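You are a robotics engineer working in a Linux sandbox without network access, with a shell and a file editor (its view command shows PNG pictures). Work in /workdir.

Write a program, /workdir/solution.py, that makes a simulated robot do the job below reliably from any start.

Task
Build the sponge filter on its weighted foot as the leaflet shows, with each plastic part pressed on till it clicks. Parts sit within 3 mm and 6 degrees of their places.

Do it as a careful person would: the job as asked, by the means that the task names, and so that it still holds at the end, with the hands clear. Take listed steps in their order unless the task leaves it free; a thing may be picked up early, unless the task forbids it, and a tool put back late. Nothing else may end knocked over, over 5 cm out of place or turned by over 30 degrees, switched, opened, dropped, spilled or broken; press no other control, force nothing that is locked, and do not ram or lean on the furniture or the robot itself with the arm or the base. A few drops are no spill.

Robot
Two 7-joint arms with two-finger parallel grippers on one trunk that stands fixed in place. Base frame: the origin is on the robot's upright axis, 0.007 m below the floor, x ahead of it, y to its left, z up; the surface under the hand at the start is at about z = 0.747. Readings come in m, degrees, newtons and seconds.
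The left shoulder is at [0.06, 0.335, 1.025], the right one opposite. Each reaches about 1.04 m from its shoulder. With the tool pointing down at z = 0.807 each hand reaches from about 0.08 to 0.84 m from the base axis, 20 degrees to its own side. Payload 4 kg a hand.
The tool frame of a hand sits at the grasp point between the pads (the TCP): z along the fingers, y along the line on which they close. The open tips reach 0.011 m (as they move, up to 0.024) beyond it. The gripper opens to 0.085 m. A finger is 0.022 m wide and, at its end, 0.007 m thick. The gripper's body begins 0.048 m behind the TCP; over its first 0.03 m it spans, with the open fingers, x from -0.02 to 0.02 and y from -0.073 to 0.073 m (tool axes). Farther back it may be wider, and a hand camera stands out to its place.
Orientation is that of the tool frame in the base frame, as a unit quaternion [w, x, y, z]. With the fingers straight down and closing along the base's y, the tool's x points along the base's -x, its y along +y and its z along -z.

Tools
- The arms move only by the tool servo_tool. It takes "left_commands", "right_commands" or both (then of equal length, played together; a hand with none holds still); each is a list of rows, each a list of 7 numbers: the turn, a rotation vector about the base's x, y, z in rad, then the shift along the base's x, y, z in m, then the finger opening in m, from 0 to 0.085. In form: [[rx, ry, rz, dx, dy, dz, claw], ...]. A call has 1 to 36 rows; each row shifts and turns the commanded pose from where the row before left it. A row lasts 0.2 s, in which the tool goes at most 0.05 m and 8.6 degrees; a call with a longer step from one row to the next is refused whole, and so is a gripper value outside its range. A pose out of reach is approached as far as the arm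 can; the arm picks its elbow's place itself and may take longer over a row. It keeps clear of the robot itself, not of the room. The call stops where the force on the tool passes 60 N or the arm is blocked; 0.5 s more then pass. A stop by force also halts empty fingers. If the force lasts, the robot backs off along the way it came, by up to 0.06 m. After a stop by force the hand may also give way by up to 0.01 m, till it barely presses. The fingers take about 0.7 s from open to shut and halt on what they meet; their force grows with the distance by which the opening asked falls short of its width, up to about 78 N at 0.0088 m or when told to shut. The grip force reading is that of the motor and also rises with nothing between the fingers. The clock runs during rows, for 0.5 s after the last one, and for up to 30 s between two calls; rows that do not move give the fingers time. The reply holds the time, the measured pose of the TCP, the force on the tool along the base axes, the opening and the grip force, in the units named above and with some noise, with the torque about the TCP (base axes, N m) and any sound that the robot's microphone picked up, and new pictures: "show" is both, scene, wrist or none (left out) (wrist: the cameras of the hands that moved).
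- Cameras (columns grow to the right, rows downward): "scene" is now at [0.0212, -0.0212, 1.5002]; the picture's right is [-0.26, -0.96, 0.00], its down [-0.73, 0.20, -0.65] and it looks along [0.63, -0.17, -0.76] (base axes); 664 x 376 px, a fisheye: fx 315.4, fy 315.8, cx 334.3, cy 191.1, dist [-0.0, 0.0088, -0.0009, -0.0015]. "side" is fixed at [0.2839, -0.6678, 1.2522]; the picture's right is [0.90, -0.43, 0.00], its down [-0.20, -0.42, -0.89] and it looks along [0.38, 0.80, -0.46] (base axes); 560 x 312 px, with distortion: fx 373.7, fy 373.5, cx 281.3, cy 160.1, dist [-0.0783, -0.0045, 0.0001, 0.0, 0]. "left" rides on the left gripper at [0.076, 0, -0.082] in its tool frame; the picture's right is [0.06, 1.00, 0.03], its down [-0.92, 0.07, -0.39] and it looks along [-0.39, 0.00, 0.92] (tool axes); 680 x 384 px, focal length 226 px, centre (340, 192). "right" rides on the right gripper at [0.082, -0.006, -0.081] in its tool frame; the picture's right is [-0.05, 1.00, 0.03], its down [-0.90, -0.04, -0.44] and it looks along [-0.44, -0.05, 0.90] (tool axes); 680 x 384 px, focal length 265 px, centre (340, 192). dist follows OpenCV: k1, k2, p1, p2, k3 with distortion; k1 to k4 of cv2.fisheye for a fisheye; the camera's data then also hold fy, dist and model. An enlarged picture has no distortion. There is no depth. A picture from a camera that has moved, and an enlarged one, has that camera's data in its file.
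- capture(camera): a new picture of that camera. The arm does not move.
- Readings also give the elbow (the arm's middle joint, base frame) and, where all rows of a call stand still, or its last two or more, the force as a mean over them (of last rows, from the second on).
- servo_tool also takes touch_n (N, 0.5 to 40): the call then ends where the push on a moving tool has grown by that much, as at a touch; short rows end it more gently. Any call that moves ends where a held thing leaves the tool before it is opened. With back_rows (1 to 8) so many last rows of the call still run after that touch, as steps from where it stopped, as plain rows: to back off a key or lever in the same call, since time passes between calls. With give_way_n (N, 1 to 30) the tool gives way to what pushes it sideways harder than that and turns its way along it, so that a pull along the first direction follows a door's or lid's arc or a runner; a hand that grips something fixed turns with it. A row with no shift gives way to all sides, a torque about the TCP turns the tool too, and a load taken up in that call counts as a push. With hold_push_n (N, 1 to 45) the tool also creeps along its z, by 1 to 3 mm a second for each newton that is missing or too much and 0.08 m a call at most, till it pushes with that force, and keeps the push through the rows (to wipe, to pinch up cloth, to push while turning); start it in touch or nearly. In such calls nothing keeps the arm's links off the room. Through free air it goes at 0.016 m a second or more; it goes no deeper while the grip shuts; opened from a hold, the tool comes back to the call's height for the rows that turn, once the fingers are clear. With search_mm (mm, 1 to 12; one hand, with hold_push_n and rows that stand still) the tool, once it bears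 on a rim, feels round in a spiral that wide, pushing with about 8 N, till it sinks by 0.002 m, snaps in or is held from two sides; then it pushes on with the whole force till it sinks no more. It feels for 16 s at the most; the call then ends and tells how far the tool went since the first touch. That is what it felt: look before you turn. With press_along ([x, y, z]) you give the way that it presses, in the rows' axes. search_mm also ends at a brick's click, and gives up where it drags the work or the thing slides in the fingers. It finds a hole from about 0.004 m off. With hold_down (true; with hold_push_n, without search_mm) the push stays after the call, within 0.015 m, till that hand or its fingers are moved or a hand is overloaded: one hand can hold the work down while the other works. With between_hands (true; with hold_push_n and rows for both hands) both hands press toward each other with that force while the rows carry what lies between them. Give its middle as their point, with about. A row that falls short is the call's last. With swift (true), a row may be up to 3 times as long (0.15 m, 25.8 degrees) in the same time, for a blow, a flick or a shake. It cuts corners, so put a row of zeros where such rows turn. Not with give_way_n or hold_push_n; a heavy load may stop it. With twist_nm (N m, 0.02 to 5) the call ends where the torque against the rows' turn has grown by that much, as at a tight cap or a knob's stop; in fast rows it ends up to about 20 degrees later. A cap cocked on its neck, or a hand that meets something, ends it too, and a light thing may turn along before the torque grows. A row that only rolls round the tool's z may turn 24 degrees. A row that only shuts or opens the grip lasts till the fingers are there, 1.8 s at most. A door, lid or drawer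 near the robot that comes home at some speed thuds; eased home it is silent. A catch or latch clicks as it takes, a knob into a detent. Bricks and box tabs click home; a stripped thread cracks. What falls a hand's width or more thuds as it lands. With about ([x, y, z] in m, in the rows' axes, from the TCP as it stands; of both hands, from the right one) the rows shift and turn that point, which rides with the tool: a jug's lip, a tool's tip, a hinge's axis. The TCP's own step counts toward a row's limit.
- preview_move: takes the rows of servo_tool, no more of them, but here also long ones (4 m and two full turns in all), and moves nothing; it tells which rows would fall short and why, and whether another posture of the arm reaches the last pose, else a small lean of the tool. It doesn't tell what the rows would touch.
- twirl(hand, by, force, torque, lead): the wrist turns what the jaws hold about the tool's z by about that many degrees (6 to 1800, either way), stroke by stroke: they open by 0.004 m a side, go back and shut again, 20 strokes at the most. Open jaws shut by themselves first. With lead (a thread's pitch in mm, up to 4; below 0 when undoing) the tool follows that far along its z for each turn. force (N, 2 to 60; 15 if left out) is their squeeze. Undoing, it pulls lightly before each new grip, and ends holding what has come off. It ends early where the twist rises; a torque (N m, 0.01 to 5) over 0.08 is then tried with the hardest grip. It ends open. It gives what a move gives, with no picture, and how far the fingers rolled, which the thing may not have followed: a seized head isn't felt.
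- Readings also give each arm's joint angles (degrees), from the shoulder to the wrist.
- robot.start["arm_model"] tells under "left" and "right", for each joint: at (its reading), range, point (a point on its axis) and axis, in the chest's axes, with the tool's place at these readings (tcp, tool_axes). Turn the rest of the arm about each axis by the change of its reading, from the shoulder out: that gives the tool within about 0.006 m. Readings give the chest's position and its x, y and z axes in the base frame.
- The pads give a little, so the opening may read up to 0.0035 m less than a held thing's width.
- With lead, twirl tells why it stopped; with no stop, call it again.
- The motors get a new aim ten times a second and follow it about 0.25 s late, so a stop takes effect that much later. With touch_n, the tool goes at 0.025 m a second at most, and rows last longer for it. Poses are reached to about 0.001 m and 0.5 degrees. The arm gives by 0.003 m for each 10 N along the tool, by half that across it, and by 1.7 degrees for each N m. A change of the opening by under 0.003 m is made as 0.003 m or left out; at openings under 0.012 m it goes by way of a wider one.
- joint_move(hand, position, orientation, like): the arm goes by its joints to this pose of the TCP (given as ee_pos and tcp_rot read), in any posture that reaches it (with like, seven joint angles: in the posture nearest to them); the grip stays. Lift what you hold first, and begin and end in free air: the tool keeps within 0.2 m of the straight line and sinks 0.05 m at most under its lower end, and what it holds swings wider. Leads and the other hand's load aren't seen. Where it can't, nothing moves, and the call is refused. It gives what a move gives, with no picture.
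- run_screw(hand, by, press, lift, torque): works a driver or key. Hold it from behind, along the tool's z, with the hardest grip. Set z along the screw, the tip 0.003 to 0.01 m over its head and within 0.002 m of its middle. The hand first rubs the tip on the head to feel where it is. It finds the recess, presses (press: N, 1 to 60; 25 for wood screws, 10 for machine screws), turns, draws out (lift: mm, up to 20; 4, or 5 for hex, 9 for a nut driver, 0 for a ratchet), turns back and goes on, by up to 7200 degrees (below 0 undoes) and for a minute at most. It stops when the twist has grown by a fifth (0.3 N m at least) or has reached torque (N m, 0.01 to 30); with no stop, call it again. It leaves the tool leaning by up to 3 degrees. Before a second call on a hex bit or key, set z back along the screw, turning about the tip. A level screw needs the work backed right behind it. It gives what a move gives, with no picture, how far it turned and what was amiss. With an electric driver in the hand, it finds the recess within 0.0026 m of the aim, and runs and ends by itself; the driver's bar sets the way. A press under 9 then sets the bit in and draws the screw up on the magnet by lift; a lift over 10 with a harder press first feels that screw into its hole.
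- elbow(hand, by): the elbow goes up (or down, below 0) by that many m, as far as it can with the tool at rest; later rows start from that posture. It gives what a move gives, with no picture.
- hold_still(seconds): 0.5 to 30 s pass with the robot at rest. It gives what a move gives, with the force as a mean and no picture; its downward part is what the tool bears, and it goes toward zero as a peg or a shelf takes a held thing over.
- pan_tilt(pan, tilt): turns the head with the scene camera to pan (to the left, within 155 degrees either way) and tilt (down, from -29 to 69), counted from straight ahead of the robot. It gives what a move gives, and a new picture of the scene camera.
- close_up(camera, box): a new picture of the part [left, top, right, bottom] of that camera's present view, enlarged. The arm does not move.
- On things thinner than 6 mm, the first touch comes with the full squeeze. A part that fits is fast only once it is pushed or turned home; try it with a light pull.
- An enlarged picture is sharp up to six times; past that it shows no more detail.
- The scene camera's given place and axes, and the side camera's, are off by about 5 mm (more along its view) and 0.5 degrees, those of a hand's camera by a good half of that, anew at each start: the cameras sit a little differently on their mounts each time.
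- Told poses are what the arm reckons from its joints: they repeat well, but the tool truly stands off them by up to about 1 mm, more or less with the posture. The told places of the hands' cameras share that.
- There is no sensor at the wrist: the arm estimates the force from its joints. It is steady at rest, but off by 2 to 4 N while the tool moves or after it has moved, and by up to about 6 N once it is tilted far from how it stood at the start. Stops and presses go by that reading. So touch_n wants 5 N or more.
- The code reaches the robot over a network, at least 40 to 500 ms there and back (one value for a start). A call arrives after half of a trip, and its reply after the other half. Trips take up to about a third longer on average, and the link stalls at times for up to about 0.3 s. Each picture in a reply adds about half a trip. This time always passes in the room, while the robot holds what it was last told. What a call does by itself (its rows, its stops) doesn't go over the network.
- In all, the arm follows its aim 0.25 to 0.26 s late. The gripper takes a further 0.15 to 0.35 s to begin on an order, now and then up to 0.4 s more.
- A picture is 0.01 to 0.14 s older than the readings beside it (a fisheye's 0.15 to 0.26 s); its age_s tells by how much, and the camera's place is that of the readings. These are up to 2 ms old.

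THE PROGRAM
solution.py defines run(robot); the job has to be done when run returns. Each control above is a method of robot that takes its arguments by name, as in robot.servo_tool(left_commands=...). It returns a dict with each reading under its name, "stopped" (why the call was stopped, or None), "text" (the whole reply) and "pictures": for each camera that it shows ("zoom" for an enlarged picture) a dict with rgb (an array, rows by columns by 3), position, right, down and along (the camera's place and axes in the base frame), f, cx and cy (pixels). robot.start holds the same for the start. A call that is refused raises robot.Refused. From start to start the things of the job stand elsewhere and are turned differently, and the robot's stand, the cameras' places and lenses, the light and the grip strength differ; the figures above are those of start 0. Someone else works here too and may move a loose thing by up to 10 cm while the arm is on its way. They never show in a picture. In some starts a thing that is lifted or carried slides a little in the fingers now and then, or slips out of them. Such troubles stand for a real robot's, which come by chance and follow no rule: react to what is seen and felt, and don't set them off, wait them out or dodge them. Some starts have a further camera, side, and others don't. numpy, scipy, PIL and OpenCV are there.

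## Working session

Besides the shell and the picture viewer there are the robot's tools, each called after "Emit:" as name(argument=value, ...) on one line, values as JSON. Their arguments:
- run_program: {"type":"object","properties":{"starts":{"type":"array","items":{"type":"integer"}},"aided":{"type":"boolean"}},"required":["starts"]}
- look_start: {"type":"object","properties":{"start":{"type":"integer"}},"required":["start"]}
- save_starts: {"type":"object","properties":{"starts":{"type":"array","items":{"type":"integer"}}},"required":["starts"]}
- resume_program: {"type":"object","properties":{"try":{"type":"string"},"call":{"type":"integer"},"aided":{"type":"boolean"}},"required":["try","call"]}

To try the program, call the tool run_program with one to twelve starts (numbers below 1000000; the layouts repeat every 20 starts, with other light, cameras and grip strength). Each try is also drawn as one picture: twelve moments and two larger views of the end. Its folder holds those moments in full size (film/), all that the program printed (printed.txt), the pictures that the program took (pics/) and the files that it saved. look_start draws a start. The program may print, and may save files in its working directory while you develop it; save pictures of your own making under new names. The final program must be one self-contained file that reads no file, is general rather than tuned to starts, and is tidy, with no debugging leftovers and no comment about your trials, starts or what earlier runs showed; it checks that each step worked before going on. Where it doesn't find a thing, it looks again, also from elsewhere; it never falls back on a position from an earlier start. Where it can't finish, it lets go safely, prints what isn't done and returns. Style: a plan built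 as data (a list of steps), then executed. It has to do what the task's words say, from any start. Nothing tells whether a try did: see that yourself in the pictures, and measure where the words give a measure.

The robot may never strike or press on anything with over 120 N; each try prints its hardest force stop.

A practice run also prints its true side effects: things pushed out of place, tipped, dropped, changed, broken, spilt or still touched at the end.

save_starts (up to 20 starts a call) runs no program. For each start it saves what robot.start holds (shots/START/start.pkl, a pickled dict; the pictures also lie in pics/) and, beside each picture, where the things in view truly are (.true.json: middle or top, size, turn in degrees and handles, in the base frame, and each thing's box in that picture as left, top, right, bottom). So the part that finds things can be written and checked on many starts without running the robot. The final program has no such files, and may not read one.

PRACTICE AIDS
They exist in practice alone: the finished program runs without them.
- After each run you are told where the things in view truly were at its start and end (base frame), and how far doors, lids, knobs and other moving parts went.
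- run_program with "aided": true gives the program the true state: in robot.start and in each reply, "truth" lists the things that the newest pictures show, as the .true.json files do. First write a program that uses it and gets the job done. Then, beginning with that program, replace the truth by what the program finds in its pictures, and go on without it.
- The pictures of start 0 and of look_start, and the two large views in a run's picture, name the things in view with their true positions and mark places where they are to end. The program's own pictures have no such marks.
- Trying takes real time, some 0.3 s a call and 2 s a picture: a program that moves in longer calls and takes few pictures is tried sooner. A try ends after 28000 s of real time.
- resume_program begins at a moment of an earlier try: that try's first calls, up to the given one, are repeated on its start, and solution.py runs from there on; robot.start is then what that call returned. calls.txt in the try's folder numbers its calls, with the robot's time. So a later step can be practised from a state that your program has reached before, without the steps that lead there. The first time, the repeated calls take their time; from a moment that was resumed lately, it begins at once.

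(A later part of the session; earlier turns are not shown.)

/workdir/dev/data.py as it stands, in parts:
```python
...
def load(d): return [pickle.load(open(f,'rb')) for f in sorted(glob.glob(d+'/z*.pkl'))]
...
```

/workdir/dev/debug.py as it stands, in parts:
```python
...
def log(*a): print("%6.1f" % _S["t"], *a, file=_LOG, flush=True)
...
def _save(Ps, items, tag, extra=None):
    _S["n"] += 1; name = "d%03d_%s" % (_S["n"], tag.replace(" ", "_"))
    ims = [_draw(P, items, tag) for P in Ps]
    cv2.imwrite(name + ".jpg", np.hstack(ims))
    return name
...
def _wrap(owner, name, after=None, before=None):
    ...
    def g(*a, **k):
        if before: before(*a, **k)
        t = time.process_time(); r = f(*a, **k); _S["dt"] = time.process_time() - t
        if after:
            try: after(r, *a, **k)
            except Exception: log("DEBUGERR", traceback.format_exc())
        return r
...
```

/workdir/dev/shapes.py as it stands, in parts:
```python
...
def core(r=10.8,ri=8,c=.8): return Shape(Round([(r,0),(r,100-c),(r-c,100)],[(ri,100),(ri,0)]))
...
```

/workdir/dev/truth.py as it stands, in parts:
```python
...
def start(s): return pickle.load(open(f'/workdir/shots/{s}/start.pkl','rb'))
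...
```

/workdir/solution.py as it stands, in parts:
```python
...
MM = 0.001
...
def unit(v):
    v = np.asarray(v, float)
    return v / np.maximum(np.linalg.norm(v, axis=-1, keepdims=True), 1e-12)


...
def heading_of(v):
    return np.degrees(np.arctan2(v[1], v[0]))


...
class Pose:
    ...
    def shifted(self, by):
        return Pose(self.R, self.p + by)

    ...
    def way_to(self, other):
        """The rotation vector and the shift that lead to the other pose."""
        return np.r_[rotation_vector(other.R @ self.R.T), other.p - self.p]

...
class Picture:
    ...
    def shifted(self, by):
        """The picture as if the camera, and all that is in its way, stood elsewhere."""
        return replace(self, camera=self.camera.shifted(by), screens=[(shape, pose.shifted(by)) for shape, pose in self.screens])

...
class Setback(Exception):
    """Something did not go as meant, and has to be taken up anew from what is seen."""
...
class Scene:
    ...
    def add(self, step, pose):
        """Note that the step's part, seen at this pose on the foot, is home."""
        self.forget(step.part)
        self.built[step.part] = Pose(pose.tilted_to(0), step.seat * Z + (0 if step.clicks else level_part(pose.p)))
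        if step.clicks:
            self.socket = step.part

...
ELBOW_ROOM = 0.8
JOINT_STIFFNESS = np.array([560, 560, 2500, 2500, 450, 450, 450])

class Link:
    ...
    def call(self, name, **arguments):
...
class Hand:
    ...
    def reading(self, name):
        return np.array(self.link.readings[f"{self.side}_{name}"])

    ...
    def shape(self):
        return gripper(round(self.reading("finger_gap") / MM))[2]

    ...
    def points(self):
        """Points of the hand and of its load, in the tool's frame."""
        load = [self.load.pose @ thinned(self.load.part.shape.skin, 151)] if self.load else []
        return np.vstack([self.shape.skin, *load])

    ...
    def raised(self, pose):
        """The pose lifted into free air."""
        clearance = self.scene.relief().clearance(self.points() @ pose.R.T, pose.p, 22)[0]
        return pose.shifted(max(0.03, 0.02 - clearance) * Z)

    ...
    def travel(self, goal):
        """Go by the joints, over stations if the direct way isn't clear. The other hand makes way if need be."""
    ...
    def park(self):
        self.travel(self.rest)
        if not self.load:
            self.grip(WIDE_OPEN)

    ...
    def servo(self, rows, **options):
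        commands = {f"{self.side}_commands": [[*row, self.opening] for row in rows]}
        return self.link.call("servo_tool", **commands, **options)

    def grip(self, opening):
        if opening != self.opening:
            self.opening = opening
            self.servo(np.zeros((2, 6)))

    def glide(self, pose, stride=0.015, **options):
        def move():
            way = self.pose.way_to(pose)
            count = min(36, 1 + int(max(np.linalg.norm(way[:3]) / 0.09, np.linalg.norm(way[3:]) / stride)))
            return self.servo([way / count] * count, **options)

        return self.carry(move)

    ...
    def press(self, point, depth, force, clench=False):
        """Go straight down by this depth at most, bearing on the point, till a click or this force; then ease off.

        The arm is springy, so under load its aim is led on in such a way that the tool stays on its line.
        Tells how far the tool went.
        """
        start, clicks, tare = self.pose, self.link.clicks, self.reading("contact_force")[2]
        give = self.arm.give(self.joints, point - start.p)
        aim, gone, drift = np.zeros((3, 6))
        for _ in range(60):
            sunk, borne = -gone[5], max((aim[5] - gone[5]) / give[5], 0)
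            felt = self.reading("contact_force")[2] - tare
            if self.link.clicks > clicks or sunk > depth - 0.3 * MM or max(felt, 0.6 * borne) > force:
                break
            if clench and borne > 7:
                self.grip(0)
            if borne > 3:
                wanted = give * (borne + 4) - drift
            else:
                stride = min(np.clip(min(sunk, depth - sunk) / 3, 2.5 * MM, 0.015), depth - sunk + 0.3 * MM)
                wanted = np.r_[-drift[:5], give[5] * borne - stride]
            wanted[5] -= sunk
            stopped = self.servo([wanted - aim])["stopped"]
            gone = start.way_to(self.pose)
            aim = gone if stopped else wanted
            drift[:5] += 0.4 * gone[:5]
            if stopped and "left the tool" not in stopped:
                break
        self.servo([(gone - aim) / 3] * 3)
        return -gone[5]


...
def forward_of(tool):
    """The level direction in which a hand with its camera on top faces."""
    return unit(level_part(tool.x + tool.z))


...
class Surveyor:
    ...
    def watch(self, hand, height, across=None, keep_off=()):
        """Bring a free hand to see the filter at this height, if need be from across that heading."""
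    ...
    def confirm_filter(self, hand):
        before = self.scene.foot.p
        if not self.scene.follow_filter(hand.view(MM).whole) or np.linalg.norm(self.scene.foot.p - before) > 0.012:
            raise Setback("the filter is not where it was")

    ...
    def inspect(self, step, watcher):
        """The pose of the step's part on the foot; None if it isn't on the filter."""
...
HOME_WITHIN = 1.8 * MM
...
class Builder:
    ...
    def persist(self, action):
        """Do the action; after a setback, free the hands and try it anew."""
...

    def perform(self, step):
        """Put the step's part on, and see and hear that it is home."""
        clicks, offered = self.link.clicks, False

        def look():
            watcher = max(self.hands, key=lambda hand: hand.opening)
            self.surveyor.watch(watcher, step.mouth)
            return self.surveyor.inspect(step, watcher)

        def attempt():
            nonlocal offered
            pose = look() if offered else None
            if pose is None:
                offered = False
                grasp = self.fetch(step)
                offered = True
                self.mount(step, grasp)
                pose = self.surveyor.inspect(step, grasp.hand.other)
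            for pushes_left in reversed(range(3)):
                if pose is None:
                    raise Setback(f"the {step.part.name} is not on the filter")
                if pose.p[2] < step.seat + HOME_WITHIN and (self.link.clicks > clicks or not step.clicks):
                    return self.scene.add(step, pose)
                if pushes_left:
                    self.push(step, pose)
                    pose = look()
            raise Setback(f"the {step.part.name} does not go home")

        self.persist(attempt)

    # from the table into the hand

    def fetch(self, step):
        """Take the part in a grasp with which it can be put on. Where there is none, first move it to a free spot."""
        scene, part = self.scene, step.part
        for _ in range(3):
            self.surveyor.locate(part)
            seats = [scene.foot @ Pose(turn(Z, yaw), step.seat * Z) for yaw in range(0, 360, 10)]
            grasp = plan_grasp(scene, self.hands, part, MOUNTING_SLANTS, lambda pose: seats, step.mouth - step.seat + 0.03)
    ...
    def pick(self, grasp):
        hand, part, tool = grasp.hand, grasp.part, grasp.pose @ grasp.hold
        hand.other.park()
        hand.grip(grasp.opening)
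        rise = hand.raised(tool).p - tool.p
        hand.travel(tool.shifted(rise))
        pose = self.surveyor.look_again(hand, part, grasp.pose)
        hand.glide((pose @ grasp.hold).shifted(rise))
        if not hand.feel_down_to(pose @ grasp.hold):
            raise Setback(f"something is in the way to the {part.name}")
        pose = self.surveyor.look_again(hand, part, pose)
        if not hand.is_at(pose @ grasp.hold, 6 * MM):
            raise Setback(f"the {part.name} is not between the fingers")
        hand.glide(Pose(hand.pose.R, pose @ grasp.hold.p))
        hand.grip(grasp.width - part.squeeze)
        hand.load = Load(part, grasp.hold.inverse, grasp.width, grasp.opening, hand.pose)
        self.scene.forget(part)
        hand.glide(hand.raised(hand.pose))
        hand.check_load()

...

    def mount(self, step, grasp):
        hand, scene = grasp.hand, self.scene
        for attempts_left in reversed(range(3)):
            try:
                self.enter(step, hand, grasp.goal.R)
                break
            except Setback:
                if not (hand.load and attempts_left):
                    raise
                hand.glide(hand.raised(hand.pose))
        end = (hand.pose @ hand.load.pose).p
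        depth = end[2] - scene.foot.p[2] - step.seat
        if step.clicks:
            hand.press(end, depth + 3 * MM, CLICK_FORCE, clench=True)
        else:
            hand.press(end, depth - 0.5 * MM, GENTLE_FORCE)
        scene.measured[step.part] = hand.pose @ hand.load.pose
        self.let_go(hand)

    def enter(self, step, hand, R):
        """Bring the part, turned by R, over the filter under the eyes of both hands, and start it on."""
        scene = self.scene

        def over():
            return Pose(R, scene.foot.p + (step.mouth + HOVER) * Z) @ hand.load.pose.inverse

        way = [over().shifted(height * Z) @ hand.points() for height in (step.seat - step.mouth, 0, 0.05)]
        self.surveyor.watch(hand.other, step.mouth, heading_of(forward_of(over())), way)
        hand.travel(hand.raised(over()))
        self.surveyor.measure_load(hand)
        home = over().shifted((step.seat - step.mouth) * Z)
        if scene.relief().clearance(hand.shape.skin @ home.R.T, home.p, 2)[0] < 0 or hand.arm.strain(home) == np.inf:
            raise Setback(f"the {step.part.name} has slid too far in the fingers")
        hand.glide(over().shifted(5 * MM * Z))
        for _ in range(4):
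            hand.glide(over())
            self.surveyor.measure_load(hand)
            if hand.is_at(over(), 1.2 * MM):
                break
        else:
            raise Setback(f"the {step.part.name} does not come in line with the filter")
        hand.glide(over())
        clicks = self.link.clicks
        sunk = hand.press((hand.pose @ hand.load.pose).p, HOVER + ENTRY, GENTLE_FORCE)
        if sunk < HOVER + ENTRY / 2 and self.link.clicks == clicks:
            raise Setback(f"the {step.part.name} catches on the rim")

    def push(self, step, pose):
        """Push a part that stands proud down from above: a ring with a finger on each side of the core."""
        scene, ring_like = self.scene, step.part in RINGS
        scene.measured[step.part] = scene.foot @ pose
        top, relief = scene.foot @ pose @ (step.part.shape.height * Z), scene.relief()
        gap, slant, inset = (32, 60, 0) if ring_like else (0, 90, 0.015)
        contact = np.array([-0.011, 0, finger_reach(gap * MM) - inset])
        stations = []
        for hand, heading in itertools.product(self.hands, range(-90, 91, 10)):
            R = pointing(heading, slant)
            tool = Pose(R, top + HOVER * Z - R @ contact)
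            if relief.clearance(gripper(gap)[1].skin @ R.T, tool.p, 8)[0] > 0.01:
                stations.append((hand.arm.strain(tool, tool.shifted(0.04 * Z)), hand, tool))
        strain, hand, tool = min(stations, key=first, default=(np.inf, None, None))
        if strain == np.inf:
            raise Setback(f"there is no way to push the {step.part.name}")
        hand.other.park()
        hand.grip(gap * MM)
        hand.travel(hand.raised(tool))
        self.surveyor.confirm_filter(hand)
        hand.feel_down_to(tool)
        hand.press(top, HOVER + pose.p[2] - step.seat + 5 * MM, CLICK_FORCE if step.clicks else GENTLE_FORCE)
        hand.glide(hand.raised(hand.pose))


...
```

```bash
cd /workdir && cat dev/src/40_finding.py
```

```text
# ---------------------------------------------------------------- finding the things in pictures

WORK_AREA = (0.25, 1.1), (-0.85, 0.8)


@dataclass
class Sighting:
    """Where a thing seems to be from one eye, with the share of its picture that agrees."""

    score: float
    pose: Pose
    eye: np.ndarray

    def middle_when(self, thing, R, level):
        """The point of the line of sight at which the thing's middle is if it rests turned by R."""
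        ray = self.pose @ thing.shape.middle - self.eye
        under = 0 if thing is FOOT or thing in BOARDS else BOARD_HEIGHT / 2
        return self.eye + ray * (level + under + thing.shape.rest_height(R) - self.eye[2]) / ray[2]


def peaks(response, least, share, radius, count):
    """The middles of the highest hills of a response, each cut off at this share of its height."""
    found = []
    while len(found) < count and response.max() > least:
        _, height, _, top = cv2.minMaxLoc(response)
        near = cv2.circle(np.zeros(response.shape, np.uint8), top, int(radius), 1, -1)
        hills = cv2.connectedComponents(near * (response > share * height))[1]
        hill = hills == hills[top[::-1]]
        response[grown(np.uint8(hill), 3) > 0] = 0
        found.append(np.argwhere(hill).mean(0)[::-1])
    return found


class TableMap:
    """Close-ups from one place, joined to a picture of the table's plane at 1 mm a pixel and evened out in light."""

    def __init__(self, pictures, level):
        (near, far), (right, left) = WORK_AREA
        eye = pictures[0].camera.p
        chart = Picture(np.zeros((round((far - near) / MM), round((left - right) / MM), 3), np.float32),
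                        Pose(np.c_[-Y, -X, -Z], eye), (eye[2] - level) / MM, np.array([left - eye[1], far - eye[0]]) / MM)
        self.chart, self.level = chart, level
        self.points = chart.on_level(np.dstack(np.meshgrid(*map(np.arange, chart.size))), level)
        total = np.full((*self.points.shape[:2], 1), 1e-6, np.float32)
        for picture in pictures:
            pixels = np.float32(picture.project(self.points))
            weight = replace(picture, image=depth_in(np.pad(np.ones(picture.size[::-1] - 2), 1)).clip(0, 40))
            weight = weight.sample(pixels)[..., None]
            chart.image += picture.sample(pixels) * weight
            total += weight
        chart.image /= total
        self.open = total[..., 0] >= 1
        for screen in pictures[0].screens:
            self.cover(*screen)
        self.even_out()
        chart.image[total[..., 0] < 1] = 1

    def even_out(self):
        small = cv2.resize(self.chart.image * self.open[..., None], None, fx=0.125, fy=0.125, interpolation=cv2.INTER_AREA)
        light = np.ones_like(small)
        for sigma in (20, 12, 8):
            bare = (np.linalg.norm(tones(small / light) / (0.35, 0.09, 0.09), axis=2, keepdims=True) < 1).repeat(3, 2)
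            light = (blurred(small * bare, sigma) + 0.01 * light) / (blurred(bare, sigma) + 0.01)
        self.chart.image /= cv2.resize(light, tuple(self.chart.size))

    def cover(self, shape, pose):
        self.open &= grown(self.chart.silhouette(shape, pose), 5) == 0

    def claim(self, thing, pose):
        """Take the pixels of this thing out of the search for others."""
        inside = grown(self.chart.silhouette(thing.shape, pose), 3) > 0
        self.open[inside] &= thing.colour(self.chart.image[inside]) < 0.2

    def colour_spots(self, thing):
        """Pixels round which the thing's colour gathers in about its size."""
        likeness = thing.colour(blurred(self.chart.image, 1)[::2, ::2]) * self.open[::2, ::2]
        size = thing.shape.radius / (2 * MM)
        return peaks(blurred(likeness, 0.7 * size) - blurred(likeness, 2 * size), 0.06, 0.35, thing.shape.reach / MM, 4)

    def circle_spots(self, thing):
        """Pixels round which edges form a circle as wide as the thing."""
        maps = edge_maps(blurred(self.chart.image, 1)[::2, ::2])
        rim = np.round(circle(thing.shape.radius / (2 * MM), 0, 16)).astype(int)
        response = np.mean([np.roll(grown(maps[k % 8], 1), (-v, -u), (0, 1)) for k, (u, v, _) in enumerate(rim)], 0)
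        return peaks(blurred(response, 0.7) * (depth_in(self.open) > 10)[::2, ::2], 0.3, 0.7, thing.shape.radius / MM, 2)

    def sightings(self, thing):
        """The thing tried in all its rests at its likely spots; the best come first."""
        spots = self.colour_spots(thing)
        if thing in (FOOT, *RINGS):
            spots += [spot for spot in self.circle_spots(thing) if all(np.linalg.norm(spot - s) > 8 for s in spots)]
        score = attrgetter("score")
        return sorted((max((self.sighting(thing, rest, 2 * spot) for rest in thing.rests), key=score) for spot in spots),
                      key=score, reverse=True)

    def sighting(self, thing, rest, pixel):
        shape, eye, turns = thing.shape, self.chart.camera.p, thing.turns(*rest, 3 if thing in BOARDS else 12)
        rough = Sighting(0, shape.centred(turns[0], self.chart.on_level(pixel, self.level)), eye)
        step, slack = max(shape.reach / 40, 0.8 * MM), min(0.5 * shape.reach, 0.04)
        score, pose = search(shape, [self.chart], rough.middle_when(thing, turns[0], self.level), turns,
                             offsets_within((slack, slack, 0), step), thing.colour, step)[0]
        return Sighting(score * (1 if rest[0] == thing.rests[0][0] else 0.9), pose, eye)

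    def bare_points(self):
        """Points of the table with nothing round them."""
        bare = np.linalg.norm(tones(blurred(self.chart.image, 2)) / (0.5, 0.1, 0.1), axis=2) < 1
        return self.points[::20, ::20][depth_in(np.pad((bare & self.open)[:-1], ((0, 1), (0, 0))))[::20, ::20] > 25]

    def clutter(self):
        """Points that cover all else of some size on the table, each thing taken for a heap."""
        odd = np.linalg.norm(tones(blurred(self.chart.image, 2)) / (1.1, 0.25, 0.25), axis=2) > 1
        heaps = grown(np.uint8(depth_in(odd & self.open) > 12), 12)
        heights = np.minimum(15 + 1.5 * depth_in(heaps), 110) * MM
        return (self.points + heights[..., None] * Z)[::6, ::6][heaps[::6, ::6] > 0]


def colour_share(thing, pose, pictures):
    shares = [thing.colour(picture.sample(pixels)) for picture in pictures
              if len(pixels := picture.surface(thing.shape, pose))]
    return np.concatenate([[0.0], *shares]).mean()


def merit(thing, fit, pictures):
    """How well edges and colour bear a fit out, from 0 to 1."""
    return fit.support * (0.7 + 0.3 * colour_share(thing, fit.pose, pictures))


SURE = 0.4
ON_THE_LEVEL = {"shift": np.array([0.02, 0.02, 0.0001]), "swing": np.array([0.03, 0.03, 10])}


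def best_poses(hits, count):
    return [pose for _, pose in sorted(hits, key=first, reverse=True)[:count]]


def best_fit(thing, guesses, pictures, **doubts):
    """Refine each of these poses: the merit and the pose of the best fit."""
    span = max(2 * MM, thing.shape.reach / 20)
    fits = [refine([Fit(thing.shape, pose, **doubts)], pictures, span)[0] for pose in guesses]
    return max(((merit(thing, fit, pictures), fit.pose) for fit in fits), key=first)


def measured_pose(thing, sighting, pictures, level):
    """The thing's pose in pictures from two places, or None if it isn't about where it was sighted."""
    slack, step, doubts = (0.035, 0.035, 0.02) if thing is FOOT else (0.018, 0.018, 0.012), 12, {}
    if thing in BOARDS:
        slack, step, doubts = (0.02, 0.02, 0), 3, ON_THE_LEVEL
    offsets = offsets_within(slack, max(thing.shape.reach / 28, 0.8 * MM))
    hits, best = [], (0, None)
    for rests in (thing.rests, thing.leans):
        if rests and best[0] < 0.65:
            for turns in (thing.turns(*rest, step) for rest in rests):
                middle = sighting.middle_when(thing, turns[0], level)
                hits += search(thing.shape, pictures, middle, turns, offsets, thing.colour)[:2]
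            best = best_fit(thing, best_poses(hits, 5), pictures, **doubts)
    if best[0] < SURE:
        return None
    return core_right_way_up(best[1], pictures) if thing is CORE else best[1]


def core_right_way_up(pose, pictures):
    """The core's slots come nearer to its lower end than to its upper one."""
    def slots_near_lower_end(pose):
        points = pose @ np.vstack([circle(10.8 * MM, z * MM, 90) for z in (14, 16, 18)])
        return sum(np.abs(np.diff(picture.sample(picture.project(points))[:, 1]))
                   @ picture.behind((CORE.shape, pose)).shows(points)[1:] for picture in pictures)

    if pose.z[2] > 0.9:
        return pose
    return max(pose, pose @ CORE.end_for_end, key=slots_near_lower_end)


def find_pegs(board, pictures):
    """The poses of the pairs of pegs that stand on the board."""
    ends = [board @ Pose(turn(Z, angle)) for angle in (0, 180)]
    fits = [refine([Fit(PEGS, end, 2 * MM, 0.5)], pictures)[0] for end in ends]
    return [fit.pose for fit in fits if fit.support > 0.25]


def find_leaflet(picture, places):
    """The rough pose of the leaflet at one of these places, or None. It is known by its dark first and last drawings."""
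    light = replace(picture, image=blurred(tones(picture.image)[..., 0], 4 * MM * picture.scale(places.mean(0))))
    ink = (PANELS[[0, -1], None] + offsets_within((0.025, 0, 0), 0.025) - 0.01 * Z).reshape(-1, 3)
    paper = (PANELS[1:-1, None] + grid((-0.034, 0.034), [0], (-0.015, 0.008))).reshape(-1, 3)
    hits = []
    for yaw in range(-126, -53, 3):
        R = turn(Z, yaw) @ turn(X, -LEAFLET_LEAN)
        dark, white = (light.sample(picture.project(places[:, None] + probes @ R.T)) for probes in (ink, paper))
        scores = white.mean(1) - 2 * white.std(1) - dark.mean(1) - dark.std(1)
        hits.append((scores.max(), Pose(R, places[scores.argmax()])))
    score, pose = max(hits, key=first)
    return pose if score > 0.4 else None


def fitted_leaflet(picture, rough):
    turns = [turn(Z, yaw) @ rough.R for yaw in range(-12, 13)]
    hits = search(LEAFLET, [picture], rough @ LEAFLET.middle, turns, offsets_within((0.03, 0.03, 0), 2 * MM), pixel=2.5 * MM)
    return refine([Fit(LEAFLET, hits[0][1], **ON_THE_LEVEL)], [picture], 4 * MM)[0].pose


def read_ring_order(picture, leaflet):
    """The rings in the order of the panels that bring them in, each drawn in the middle of its panel."""
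    drawn = {CERAMIC: (-0.5, 0.1, -0.2), COARSE: (-1.1, -0.8, 0.6), FINE: (-1.4, 0, 0)}

    def tone(panel, aside):
        patch = PANELS[panel - 1] + aside * X + offsets_within((0.01, 0, 0.006), 2 * MM)
        return np.median(tones(picture.sample(picture.project(leaflet @ patch))), 0)

    seen = np.array([tone(panel, 0) - tone(panel, -0.036) for panel in RING_PANELS])
    return min(itertools.permutations(RINGS), key=lambda order: ((seen - [drawn[part] for part in order]) ** 2).sum())
```

```bash
cd /workdir && grep -v -e '^  File' -e '^    ' -e Traceback -e ValueError runs/014_start2/log.txt | grep -e ' pr ' -e '!' -e pressed | head -40; grep -n -i blocked runs/014_start2/*.txt | head
```

```text
 171.0    pr [-0.3  0.3 -2.7] [0.1 0.  0.1] [0.7 2.  0.2] 0.0217 35.3
 172.1    pr [-0.2  0.2 -5.5] [0. 0. 0.] [-1.1  2.3  0.8] 0.0217 36.0
 173.3    pr [-0.2  0.5 -5.9] [ 0.1 -0.   0.1] [-2.   2.3  2.5] 0.0217 34.9
 174.5    pr [ -0.5   0.1 -10. ] [0.3 0.  0.1] [-0.2  2.9 -0.2] 0.0217 35.2
 176.1    pr [ -0.5   0.2 -10.2] [ 0.1  0.1 -0. ] [-0.5  2.5 -1. ] 0.0217 36.0
 176.1  pressed 10.0 of 9.0
 178.0    pr [-0.6  0.1 -1.9] [-0.  -0.4  0. ] [2.2 2.6 0.4] 0.0217 35.3
 179.1    pr [-0.6  0.6 -4.4] [-0.  -0.3  0.2] [1.4 2.8 2.4] 0.0217 35.7
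 180.2    pr [-0.3  0.6 -4.4] [0. 0. 0.] [0.3 2.5 5.6] 0.0217 35.4
 181.3    pr [-0.2  0.6 -4.4] [ 0.1 -0.1  0.2] [-1.   0.6  7.8] 0.0217 35.1
 182.5    pr [-0.3  0.7 -4.4] [ 0.1 -0.1  0. ] [ 2.7  2.8 10.6] 0.0217 35.1
 184.2    pr [-0.2  0.3 -4.4] [0.1 0.2 0.2] [ 3.3  2.3 10. ] 0.0217 77.8
 185.4    pr [-0.4  0.2 -4.5] [ 0.2 -0.  -0. ] [ 3.4  3.4 14.4] 0.0217 77.8
 186.6    pr [-0.5  0.3 -4.5] [ 0.1 -0.1  0.1] [ 2.9  3.6 19.9] 0.0217 78.0
 187.7    pr [-0.4  0.1 -4.7] [ 0.3 -0.   0.2] [ 2.6  3.3 26. ] 0.0217 77.5
 188.8    pr [-0.2  0.2 -4.7] [0.3 0.  0.2] [ 0.8  2.  31.3] 0.0217 77.3
 190.5    ! servo_tool stopped in row 1 (right hand): the arm was blocked; the comm heard None
 190.5    pr [-0.2  0.5 -4.5] [ 0.1  0.  -0.1] [-0.8  3.   1.7] 0.0217 77.9
 192.0    pr [-0.1  0.6 -4.5] [ 0.1  0.  -0.1] [-0.4  3.3  1.9] 0.0217 77.6
 192.0  pressed 4.5 of 8.7
runs/014_start2/log.txt:86: 190.5    ! servo_tool stopped in row 1 (right hand): the arm was blocked; the comm heard None
```

```bash
cd /workdir && ls runs/ | tail -30; ls runs/014_start2 | head -20; grep -n -e ' 17[0-9]\.' -e ' 18[0-9]\.' -e ' 19[0-2]\.' runs/014_start2/calls.txt | cut -c1-220 | head -30; grep -h -r -o 'the arm was blocked[^"]*' runs/*/printed.txt runs/*/calls.txt runs/*/log.txt 2>/dev/null| cut -c1-200 | sort | uniq -c | head
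```

```text
002_start0
003_start0
005_start1
005_start4
006_start0
006_start4
007_start1
007_start11
007_start12
007_start14
007_start16
007_start18
007_start19
007_start2
007_start3
007_start5
007_start7
007_start8
008_start3
009_start0
009_start2
009_start3
009_start7
010_start0
010_start2
011_start2
012_start2
013_start2
014_start2
calls.txt
d001_map.jpg
d002_meas_weighted_foot.jpg
d003_map.jpg
d004_meas_slotted_core.jpg
d005_meas_board.jpg
d006_scene.pkl
d007_again.jpg
d008_again.jpg
d012_follow.jpg
d014_follow.jpg
d016_follow.jpg
d018_follow.jpg
d020_follow.jpg
film
film.png
log.txt
pics
printed.txt
solution.py
81:81 171.0 s servo_tool
82:82 172.1 s servo_tool
83:83 173.3 s servo_tool
84:84 174.5 s servo_tool
85:85 176.1 s servo_tool
86:86 178.0 s servo_tool
87:87 179.1 s servo_tool
88:88 180.2 s servo_tool
89:89 181.3 s servo_tool
90:90 182.5 s servo_tool
91:91 184.2 s servo_tool
92:92 185.4 s servo_tool
93:93 186.6 s servo_tool
94:94 187.7 s servo_tool
95:95 188.8 s servo_tool
96:96 190.5 s servo_tool
97:97 192.0 s servo_tool
      1 the arm was blocked; the comm heard None
      1 the arm was blocked; the comm heard snap
      1 the arm was blocked; the commanded pose is now the measured one 37.8 [0.6956, 0.1629, 0.8434] [-3.5, 0.3, 2.4] 0.0211 63.3 {'heard': 'snap', 'stopped in row 15 (right hand)': 'the arm was blocked; the
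```

```bash
cd /workdir && cat dev/build.sh dev/ed.py dev/L; cat dev/fake.py
```

```text
#!/bin/bash
cd /workdir
python3 - "$1" <<'P'
import glob,sys
s="\n\n\n".join(open(f).read().strip("\n") for f in sorted(glob.glob('dev/src/*.py')))+"\n"
if sys.argv[1]!='final': s+=open('dev/debug.py').read()
compile(s,'solution.py','exec'); open('solution.py','w').write(s); print(s.count("\n"),'lines')
P
import glob
def sub(k,a,b,n=1):
    f=glob.glob('/workdir/dev/src/%s*'%k)[0] if str(k)[0].isdigit() else k; s=open(f).read(); assert s.count(a)==n,(f,a,s.count(a)); open(f,'w').write(s.replace(a,b))
def cut(k,a,b,new):
    f=glob.glob('/workdir/dev/src/%s*'%k)[0] if str(k)[0].isdigit() else k; s=open(f).read(); assert s.count(a)==1,(a,s.count(a)); i=s.index(a); j=s.index(b,i) if b else len(s); open(f,'w').write(s[:i]+new+s[j:])
#!/bin/bash
# usage: L runnumber [grep -v pattern]
for d in /workdir/runs/$1*; do echo "#### $(basename $d)"; grep -vE "${2:- jm | pr | follow True| map | pegs 2}" $d/log.txt | sed -E 's/ +/ /g; s/\[ /[/g; s/ \]/]/g; s/foot\[.*\] 0//' | cut -c1-190; done
exec(open('/workdir/dev/dv.py').read())
np.set_printoptions(precision=1)
class FakeRobot:
    class Refused(Exception): pass
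    def __init__(s): s.start=pickle.load(open('/workdir/shots/0/start.pkl','rb')); s.log=[]
    def put(s,side,joints):
        t=s.arms[side].stance(np.array(joints,float))[2]
        return {'stopped':None,side+'_joint angles':list(joints),side+'_ee_pos':t.p,side+'_tcp_rot':np.roll(Rotation.from_matrix(t.R).as_quat(),1)}
    def joint_move(s,hand,position,orientation,like): s.log.append((hand,np.round(np.array(position)*1000),np.round(like))); return s.put(hand,like)
    def servo_tool(s,**k):
        side=[h for h in('left','right') if h+'_commands' in k][0]; return {'stopped':None,side+'_finger_gap':k[side+'_commands'][-1][6]}
def fake(path=None):
    r=FakeRobot(); b=Builder(r); r.arms={h.side:h.arm for h in b.hands}; part=None
    for h in b.hands: b.link.readings.update(r.put(h.side,h.arm.posture(h.rest,0)))
    if path:
        st,k=pickle.load(open(path,'rb')); sc=b.scene; A=(*PARTS,*BOARDS); P=lambda p:p and Pose(*p); part=PARTS[k]
        sc.level,sc.bare,sc.clutter,sc.foot,sc.leaflet=st['level'],st['bare'],st['clutter'],P(st['foot']),P(st['leaflet'])
        sc.built={A[k]:P(v) for k,v in st['built'].items()}; sc.measured={A[k]:P(v) for k,v in st['measured'].items()}
        sc.sighted={A[k]:[Sighting(1,P(v),np.array([.02,0,1.5]))] for k,v in st['sighted'].items()}; sc.pegs={0:[P(v) for v in st['pegs']]}
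    return r,b,part
```

```bash
cd /workdir && cat > dev/probe_head.py <<'E'
import pickle,glob,sys
st=pickle.load(open('/workdir/shots/%s/start.pkl'%sys.argv[1],'rb'))
import numpy as np
def plain(o):
    if isinstance(o,dict): return {k:plain(v) for k,v in o.items() if k!='rgb'}
    if isinstance(o,(list,tuple,np.ndarray)): return [plain(v) for v in o]
    return o.item() if hasattr(o,'item') else o
keep=plain({k:st[k] for k in ('arm_model','chest axes','chest position','pictures')})
s="\n\n\n".join(open(f).read().strip("\n") for f in sorted(glob.glob('/workdir/dev/src/*.py')))+"\n"
open('/workdir/solution.py','w').write(s+"\nKEEP=%r\n"%keep+open(sys.argv[2]).read())
E
cat > /tmp/p1.py <<'E'
np.set_printoptions(precision=1, suppress=True, linewidth=200)
def run(robot):
    print(list(robot.start))
    for k,v in KEEP.items(): robot.start[k]=v
    b=Builder(robot); h=b.hands[1]; s=h.pose
    point=np.array([FX,FY,s.p[2]-0.07])
    give=h.arm.give(h.joints,point-s.p); print(s.p*1000,'give',np.degrees(give[:3])*10,give[3:]*1e4)
    def show(t,r): w=s.way_to(h.pose); print(t,r['time'],w[3:]/MM,np.degrees(w[:3]),h.reading('contact_force'),r['stopped'],r.get('heard')); return w
    show('down',h.servo([[0,0,0,0,0,-0.0025]]*2))
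    r=h.servo([give*4]*2); show('8',r)
    h.grip(0)
    d=unit(give[3:]); last=8
    for F in (14,20,26,32,38,44,50):
        w=s.way_to(h.pose); row=np.r_[give[:3]*(F-last),0,0,0]; row[:5]-=0.4*w[:5]; last=F
        r=h.servo([row/3]*3,hold_push_n=min(45,-F*d[2]),press_along=d); show(F,r)
        if F==14: print(r['text'])
    r=h.servo([[0,0,0,0,0,-0.001]],touch_n=0.5); show('touch',r)
    r=h.servo([[0,0,0,0,0,0]]); show('still',r)
E
python3 - <<'E'
import json,glob
for f in glob.glob('/workdir/shots/2/pics/*scene.true.json'):
    t=json.load(open(f)); t=t if isinstance(t,list) else t.get('things',t)
    c=[x for x in t if 'foot' in x['name']][0]; print(c)
    s=open('/tmp/p1.py').read().replace('FX',str(c['centre'][0])).replace('FY',str(c['centre'][1])); open('/tmp/p1.py','w').write(s)
E
python3 dev/probe_head.py 2 /tmp/p1.py
```

```text
{'name': 'weighted filter foot', 'centre': [0.682, 0.106, 0.748], 'size': [0.09, 0.09, 0.028], 'yaw': -105.0, 'tilt': 0, 'foot_top_z': [0.734, 0.762], 'box': [347, 127, 373, 149]}
```

Emit:
resume_program(try="014_start2", call=85)

```text
start 2: the program ran to its end; ended at 193 s after 12 calls; force stops 0; side effects: sf core is still touched; picture: runs/015_start2/film.png
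truly, at the start (base frame, m): weighted filter foot middle [0.682, 0.106, 0.748], turned -105.0 degrees; ceramic ring middle [0.718, 0.389, 0.753], turned -169.0 degrees; coarse sponge middle [0.587, 0.288, 0.761], turned -103.0 degrees; fine sponge middle [0.735, 0.295, 0.757], turned 86.0 degrees; air stone middle [0.574, -0.112, 0.758], turned -45.0 degrees; slotted core middle [0.729, -0.07, 0.793], turned 116.0 degrees; sponge cap middle [0.673, -0.118, 0.764], turned -39.0 degrees; lift tube middle [0.77, 0.011, 0.752], turned -89.0 degrees; outlet spout middle [0.601, 0.021, 0.755], turned -90.0 degrees; air inlet middle [0.6, -0.069, 0.751], turned -157.0 degrees; sponge board middle [0.638, 0.361, 0.738], turned -96.0 degrees; tube board middle [0.672, -0.047, 0.742], turned -93.0 degrees; teal t-shirt middle [0.767, -0.358, 0.769], its own corners (two of the hem, then the upper outer ends) [[0.794, -0.417, 0.735], [0.745, -0.368, 0.735], [0.773, -0.252, 0.735], [0.805, -0.332, 0.735]], the middle of its top edge [0.788, -0.341, 0.81], 17% lying open
truly, at the end (base frame, m): weighted filter foot middle [0.681, 0.106, 0.748], turned -105.0 degrees; ceramic ring middle [0.718, 0.389, 0.753], turned -169.0 degrees; coarse sponge middle [0.587, 0.288, 0.761], turned -103.0 degrees; fine sponge middle [0.735, 0.295, 0.757], turned 86.0 degrees; air stone middle [0.574, -0.112, 0.758], turned -45.0 degrees; slotted core middle [0.681, 0.106, 0.8], turned 139.0 degrees; sponge cap middle [0.673, -0.118, 0.764], turned -39.0 degrees; lift tube middle [0.77, 0.011, 0.752], turned -89.0 degrees; outlet spout middle [0.601, 0.021, 0.755], turned -90.0 degrees; air inlet middle [0.6, -0.069, 0.751], turned -157.0 degrees; sponge board middle [0.638, 0.361,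 0.738], turned -96.0 degrees; tube board middle [0.672, -0.047, 0.742], turned -93.0 degrees; sponge filter leaflet middle [0.932, 0.097, 0.866], turned -90.0 degrees; orange towel middle [0.73, 0.623, 0.755], its own corners [[0.637, 0.627, 0.735], [0.682, 0.539, 0.735], [0.751, 0.503, 0.737], [0.818, 0.701, 0.735]], 23% lying open
['stopped', 'text', 'time', 'left_ee_pos', 'left_tcp_rot', 'left_contact_force', 'left_wrist_torque', 'left_finger_gap', 'left_gripper_force', 'left_joint angles', 'left_elbow', 'right_ee_pos', 'right_tcp_rot', 'right_contact_force', 'right_wrist_torque', 'right_finger_gap', 'right_gripper_force', 'right_joint angles', 'right_elbow', "right joints allow a turn about the tool's z of", 'chest position', 'chest axes', 'head pan, tilt', 'pictures', 'arm_model']
[672.5  95.9 831.8] give [-0.6  1.  -0. ] [ -3.2  -1.9 -12.4]
down 175.2 [-0.2  0.8 -5.1] [ 0.3 -0.   0.4] [0.2 3.2 0.5] None None
8 176.6 [ -3.   -1.  -15.2] [-0.   0.8  0.4] [0.1 2.4 0.4] None None
14 180.7 [ -3.   -1.2 -15.6] [0.1 0.2 0.4] [-2.9 -0.4 10. ] None None
time: 180.7
left_ee_pos: [0.6246, 0.2668, 0.8138]
left_tcp_rot: [0.349, 0.65, -0.456, 0.497]
left_contact_force: [2.6, 2.3, -0.4]
left_wrist_torque: [0.12, -0.14, -0.44]
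left_finger_gap: 0.0851
left_gripper_force: 0.1
left_joint angles: [-22.5, 67.6, 4.5, 89.5, 98.2, -81.4, -22.8]
left_elbow: [0.4181, 0.4841, 1.184]
right_ee_pos: [0.6695, 0.0947, 0.8162]
right_tcp_rot: [-0.234, 0.737, 0.303, 0.557]
right_contact_force: [-2.9, -0.4, 10.0]
right_wrist_torque: [-0.2, 0.32, 0.32]
right_finger_gap: 0.0224
right_gripper_force: 80.3
right_joint angles: [23.5, 65.0, -6.6, 101.8, 19.0, -59.6, 1.0]
right_elbow: [0.4121, -0.1829, 1.203]
right joints allow a turn about the tool's z of: [310.0, -280.0]
chest position: [-0.0003, -0.0, 1.0246]
chest axes: [[1.0, 0.0, 0.0003], [0.0, 1.0, 0.0001], [-0.0003, -0.0001, 1.0]]
head pan, tilt: [0.0, 46.9]
20 182.3 [ -2.9  -1.2 -15.7] [ 0.   0.4 -0. ] [-3.3 -0.5 18.4] None None
26 183.8 [ -2.6  -1.  -15.7] [-0.1  0.5 -0.1] [-7.4 -3.  26.6] None None
32 185.4 [ -2.5  -0.7 -15.7] [-0.1  0.5 -0.1] [-8.1 -4.4 33. ] None None
38 186.9 [ -2.   -1.6 -16.6] [ 0.2  0.8 -0.1] [-7.3 -7.  37.7] None snap
44 188.9 [ -1.9  -1.7 -16.6] [ 0.2  0.6 -0.1] [-2.  -0.3  0.2] stopped in row 3 (right hand): the arm was blocked; the commanded pose is now the measured one None
50 190.5 [ -2.1  -1.8 -16.7] [ 0.2  0.4 -0.1] [-5.9 -2.  18.8] None None
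touch 191.8 [ -2.2  -1.8 -16.7] [ 0.2  0.4 -0.1] [-1.1  1.   0.3] stopped in row 1 (right hand): the force on the tool changed by as much as was asked; the commanded pose now lies on the row's line, as far along as the tool got None
still 193.0 [ -2.2  -1.8 -16.7] [ 0.2  0.4 -0.1] [-1.4  1.1 -0.3] None None
```

```bash
cd /workdir && cat > /tmp/p1.py <<'E'
np.set_printoptions(precision=1, suppress=True, linewidth=200)
def run(robot):
    for k,v in KEEP.items(): robot.start[k]=v
    b=Builder(robot); h=b.hands[1]; s=h.pose
    point=np.array([0.682,0.106,s.p[2]-0.07])
    give=h.arm.give(h.joints,point-s.p)
    def show(t,r): w=s.way_to(h.pose); print(t,r['time'],w[3:]/MM,np.degrees(w[:3]),h.reading('contact_force'),str(r['stopped'])[11:75],r.get('heard')); return w
    show('down',h.servo([[0,0,0,0,0,-0.005]]*3))
    h.grip(0)
    for k in range(1,9):
        r=h.servo([give*3]*2); show(6*k,r)
        if r['stopped']: break
    for k in range(1,12):
        r=h.servo([give*(30 if k==1 else 1.5)]*1+[give*0]*3); show(30+1.5*(k-1),r)
        if r['stopped']: break
    for top in (50,60,70):
        r=h.servo([give*10]*2); show(20,r)
        r=h.servo([give*(top-20)/2]*2); show(top,r)
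        if not r['stopped']: r=h.servo([-give*top/3]*3); show(0,r)
E
python3 dev/probe_head.py 2 /tmp/p1.py
```

```text
(no output)
```

Emit:
resume_program(try="014_start2", call=85)

```text
start 2: the program ran to its end; ended at 197 s after 14 calls; force stops 0; side effects: sf core is still touched; picture: runs/016_start2/film.png
truly, at the start (base frame, m): weighted filter foot middle [0.682, 0.106, 0.748], turned -105.0 degrees; ceramic ring middle [0.718, 0.389, 0.753], turned -169.0 degrees; coarse sponge middle [0.587, 0.288, 0.761], turned -103.0 degrees; fine sponge middle [0.735, 0.295, 0.757], turned 86.0 degrees; air stone middle [0.574, -0.112, 0.758], turned -45.0 degrees; slotted core middle [0.729, -0.07, 0.793], turned 116.0 degrees; sponge cap middle [0.673, -0.118, 0.764], turned -39.0 degrees; lift tube middle [0.77, 0.011, 0.752], turned -89.0 degrees; outlet spout middle [0.601, 0.021, 0.755], turned -90.0 degrees; air inlet middle [0.6, -0.069, 0.751], turned -157.0 degrees; sponge board middle [0.638, 0.361, 0.738], turned -96.0 degrees; tube board middle [0.672, -0.047, 0.742], turned -93.0 degrees; teal t-shirt middle [0.767, -0.358, 0.769], its own corners (two of the hem, then the upper outer ends) [[0.794, -0.417, 0.735], [0.745, -0.368, 0.735], [0.773, -0.252, 0.735], [0.805, -0.332, 0.735]], the middle of its top edge [0.788, -0.341, 0.81], 17% lying open
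truly, at the end (base frame, m): weighted filter foot middle [0.68, 0.105, 0.748], turned -106.0 degrees; ceramic ring middle [0.718, 0.389, 0.753], turned -169.0 degrees; coarse sponge middle [0.587, 0.288, 0.761], turned -103.0 degrees; fine sponge middle [0.735, 0.295, 0.757], turned 86.0 degrees; air stone middle [0.574, -0.112, 0.758], turned -45.0 degrees; slotted core middle [0.68, 0.105, 0.8], turned 136.0 degrees; sponge cap middle [0.673, -0.118, 0.764], turned -39.0 degrees; lift tube middle [0.77, 0.011, 0.752], turned -89.0 degrees; outlet spout middle [0.601, 0.021, 0.755], turned -90.0 degrees; air inlet middle [0.6, -0.069, 0.751], turned -157.0 degrees; sponge board middle [0.638, 0.361, 0.738], turned -96.0 degrees; tube board middle [0.672, -0.047, 0.742], turned -93.0 degrees; sponge filter leaflet middle [0.932, 0.097, 0.866], turned -90.0 degrees; orange towel middle [0.73, 0.623, 0.755], its own corners [[0.637, 0.627, 0.735], [0.682, 0.539, 0.735], [0.751, 0.503, 0.737], [0.818, 0.701, 0.735]], 23% lying open
down 175.4 [ -0.4   0.5 -14.7] [0.2 0.  0.5] [ 0.7  2.7 -0.7]  None
6 179.3 [ -0.6   0.4 -15.2] [ 0.5 -0.1  0.5] [0.7 3.4 6.1]  None
12 180.7 [ -0.6   0.4 -15.2] [ 0.5 -0.2  0.5] [ 0.3  1.6 13.8]  None
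18 182.1 [ -0.4   0.4 -15.3] [ 0.5 -0.2  0.3] [ 0.4  2.1 20.5]  None
24 183.4 [ -0.5   0.4 -15.4] [ 0.5 -0.3  0.3] [-0.5  1.  27.8]  None
30 185.2 [  0.   -0.2 -15.1] [ 1.  -0.3  0.2] [-0.9  2.6  0.1] row 2 (right hand): the arm was blocked; the commanded pose is n None
30.0 187.5 [  0.2  -0.1 -16.3] [0.7 0.2 0.3] [-1.2  1.7  1.3] row 4 (right hand): the arm was blocked; the commanded pose is n snap
20 188.9 [  0.1  -0.2 -16.3] [0.6 0.  0.2] [-1.6  1.8 24.9]  None
50 190.7 [  0.   -0.2 -16.3] [ 0.7  0.  -0.1] [-2.3  1.6  1.1] row 2 (right hand): the arm was blocked; the commanded pose is n None
20 192.1 [  0.   -0.2 -16.3] [ 0.7  0.  -0.1] [-0.8  1.  24.9]  None
60 193.9 [ -0.8  -0.5 -16.6] [ 1.2 -0.3 -0.4] [-1.5  2.5  2.9] row 2 (right hand): the arm was blocked; the commanded pose is n None
20 195.2 [ -0.8  -0.5 -16.6] [ 1.2 -0.3 -0.4] [-2.   1.6 26.6]  None
70 197.0 [ -1.3  -0.6 -16.9] [ 3.  -1.7 -1.4] [-3.8  0.5  2.1] row 2 (right hand): the arm was blocked; the commanded pose is n None
```

```bash
cd /workdir
cat > /tmp/e.py <<'E'
import sys; sys.path.insert(0,'/workdir/dev'); from ed import *
sub('/workdir/dev/debug.py','    cv2.imwrite(name + ".jpg", np.hstack(ims))','    ims = [cv2.resize(im, (round(im.shape[1] * 384 / im.shape[0]), 384), interpolation=cv2.INTER_AREA) if len(ims) > 1 else im for im in ims]\n    cv2.imwrite(name + ".jpg", np.hstack(ims))')
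sub('/workdir/dev/debug.py','log("DEBUGERR", traceback.format_exc())','log("DEBUGERR", traceback.format_exc().splitlines()[-1])')
sub(60,'JOINT_STIFFNESS = np.array([560, 560, 2500, 2500, 450, 450, 450])','JOINT_STIFFNESS = np.array([620, 620, 2800, 2800, 500, 500, 500])\nLEAD_LIMIT = 0.033')
sub(60,'''        The arm is springy, so under load its aim is led on in such a way that the tool stays on its line.
        Tells how far the tool went.
''','''        The arm is springy, so under load its aim is led on in such a way that the tool stays on its line.
        A lead over the limit lasts for one call only, so that call goes all the way. Tells how far the tool went.
''')
sub(60,'''            if borne > 3:
                wanted = give * (borne + 4) - drift
''','''            if np.linalg.norm((give * (borne + 4) - drift)[3:]) > LEAD_LIMIT:
                wanted = give * force * np.clip(borne / max(felt, 1), 0.75, 1.1) - drift
            elif borne > 3:
                wanted = give * (borne + 4) - drift
''')
sub(60,'''            stopped = self.servo([wanted - aim])["stopped"]
''','''            count = 1 + int((aim[5] - wanted[5]) / (8 * MM))
            stopped = self.servo([(wanted - aim) / count] * count)["stopped"]
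''')
sub(60,'count = 1 + int((aim[5] - wanted[5]) / (8 * MM))','count = 1 + int(abs(aim[5] - wanted[5]) / (8 * MM))')
cut(90,'    def perform(self, step):','    # from the table into the hand','''    def perform(self, step):
        """Put the step's part on, and see and hear that it is home."""
        clicks, watcher = self.link.clicks, None

        def attempt():
            nonlocal watcher
            pose = None
            if watcher:
                self.surveyor.watch(watcher, step.mouth)
                pose = self.surveyor.inspect(step, watcher)
            if pose is None:
                watcher = None
                grasp = self.fetch(step)
                watcher = grasp.hand.other
                self.mount(step, grasp)
                pose = self.surveyor.inspect(step, watcher)
            for pushes_left in reversed(range(3)):
                if pose is None:
                    raise Setback(f"the {step.part.name} is not on the filter")
                if pose.p[2] < step.seat + HOME_WITHIN and (self.link.clicks > clicks or not step.clicks):
                    return self.scene.add(step, pose)
                if pushes_left:
                    watcher = self.push(step, pose).other
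                    pose = self.surveyor.inspect(step, watcher)
            raise Setback(f"the {step.part.name} does not go home")

        self.persist(attempt)

''')
sub(90,'''        way = [over().shifted(height * Z) @ hand.points() for height in (step.seat - step.mouth, 0, 0.05)]
        self.surveyor.watch(hand.other, step.mouth, heading_of(forward_of(over())), way)
        hand.travel(hand.raised(over()))
''','''        self.approach(step, hand, over())
''')
sub(90,'''    def mount(self, step, grasp):
''','''    def approach(self, step, hand, tool):
        """Bring the hand into free air over this pose at the filter, with the other hand looking on."""
        way = [tool.shifted(height * Z) @ hand.points() for height in (step.seat - step.mouth, 0, 0.05)]
        self.surveyor.watch(hand.other, step.mouth, heading_of(forward_of(tool)), way)
        hand.travel(hand.raised(tool))
        self.surveyor.confirm_filter(hand.other)

    def mount(self, step, grasp):
''')
sub(90,'''        """Push a part that stands proud down from above: a ring with a finger on each side of the core."""''','''        """Push a part that stands proud down from above, a ring on both sides of the core. Tells with which hand."""''')
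sub(90,'''        hand.other.park()
        hand.grip(gap * MM)
        hand.travel(hand.raised(tool))
        self.surveyor.confirm_filter(hand)
''','''        hand.grip(gap * MM)
        self.approach(step, hand, tool)
''')
sub(90,'''GENTLE_FORCE)
        hand.glide(hand.raised(hand.pose))

''','''GENTLE_FORCE)
        hand.glide(hand.raised(hand.pose))
        return hand

''')
E
python3 /tmp/e.py && dev/build.sh
```

```text
2006 lines
```

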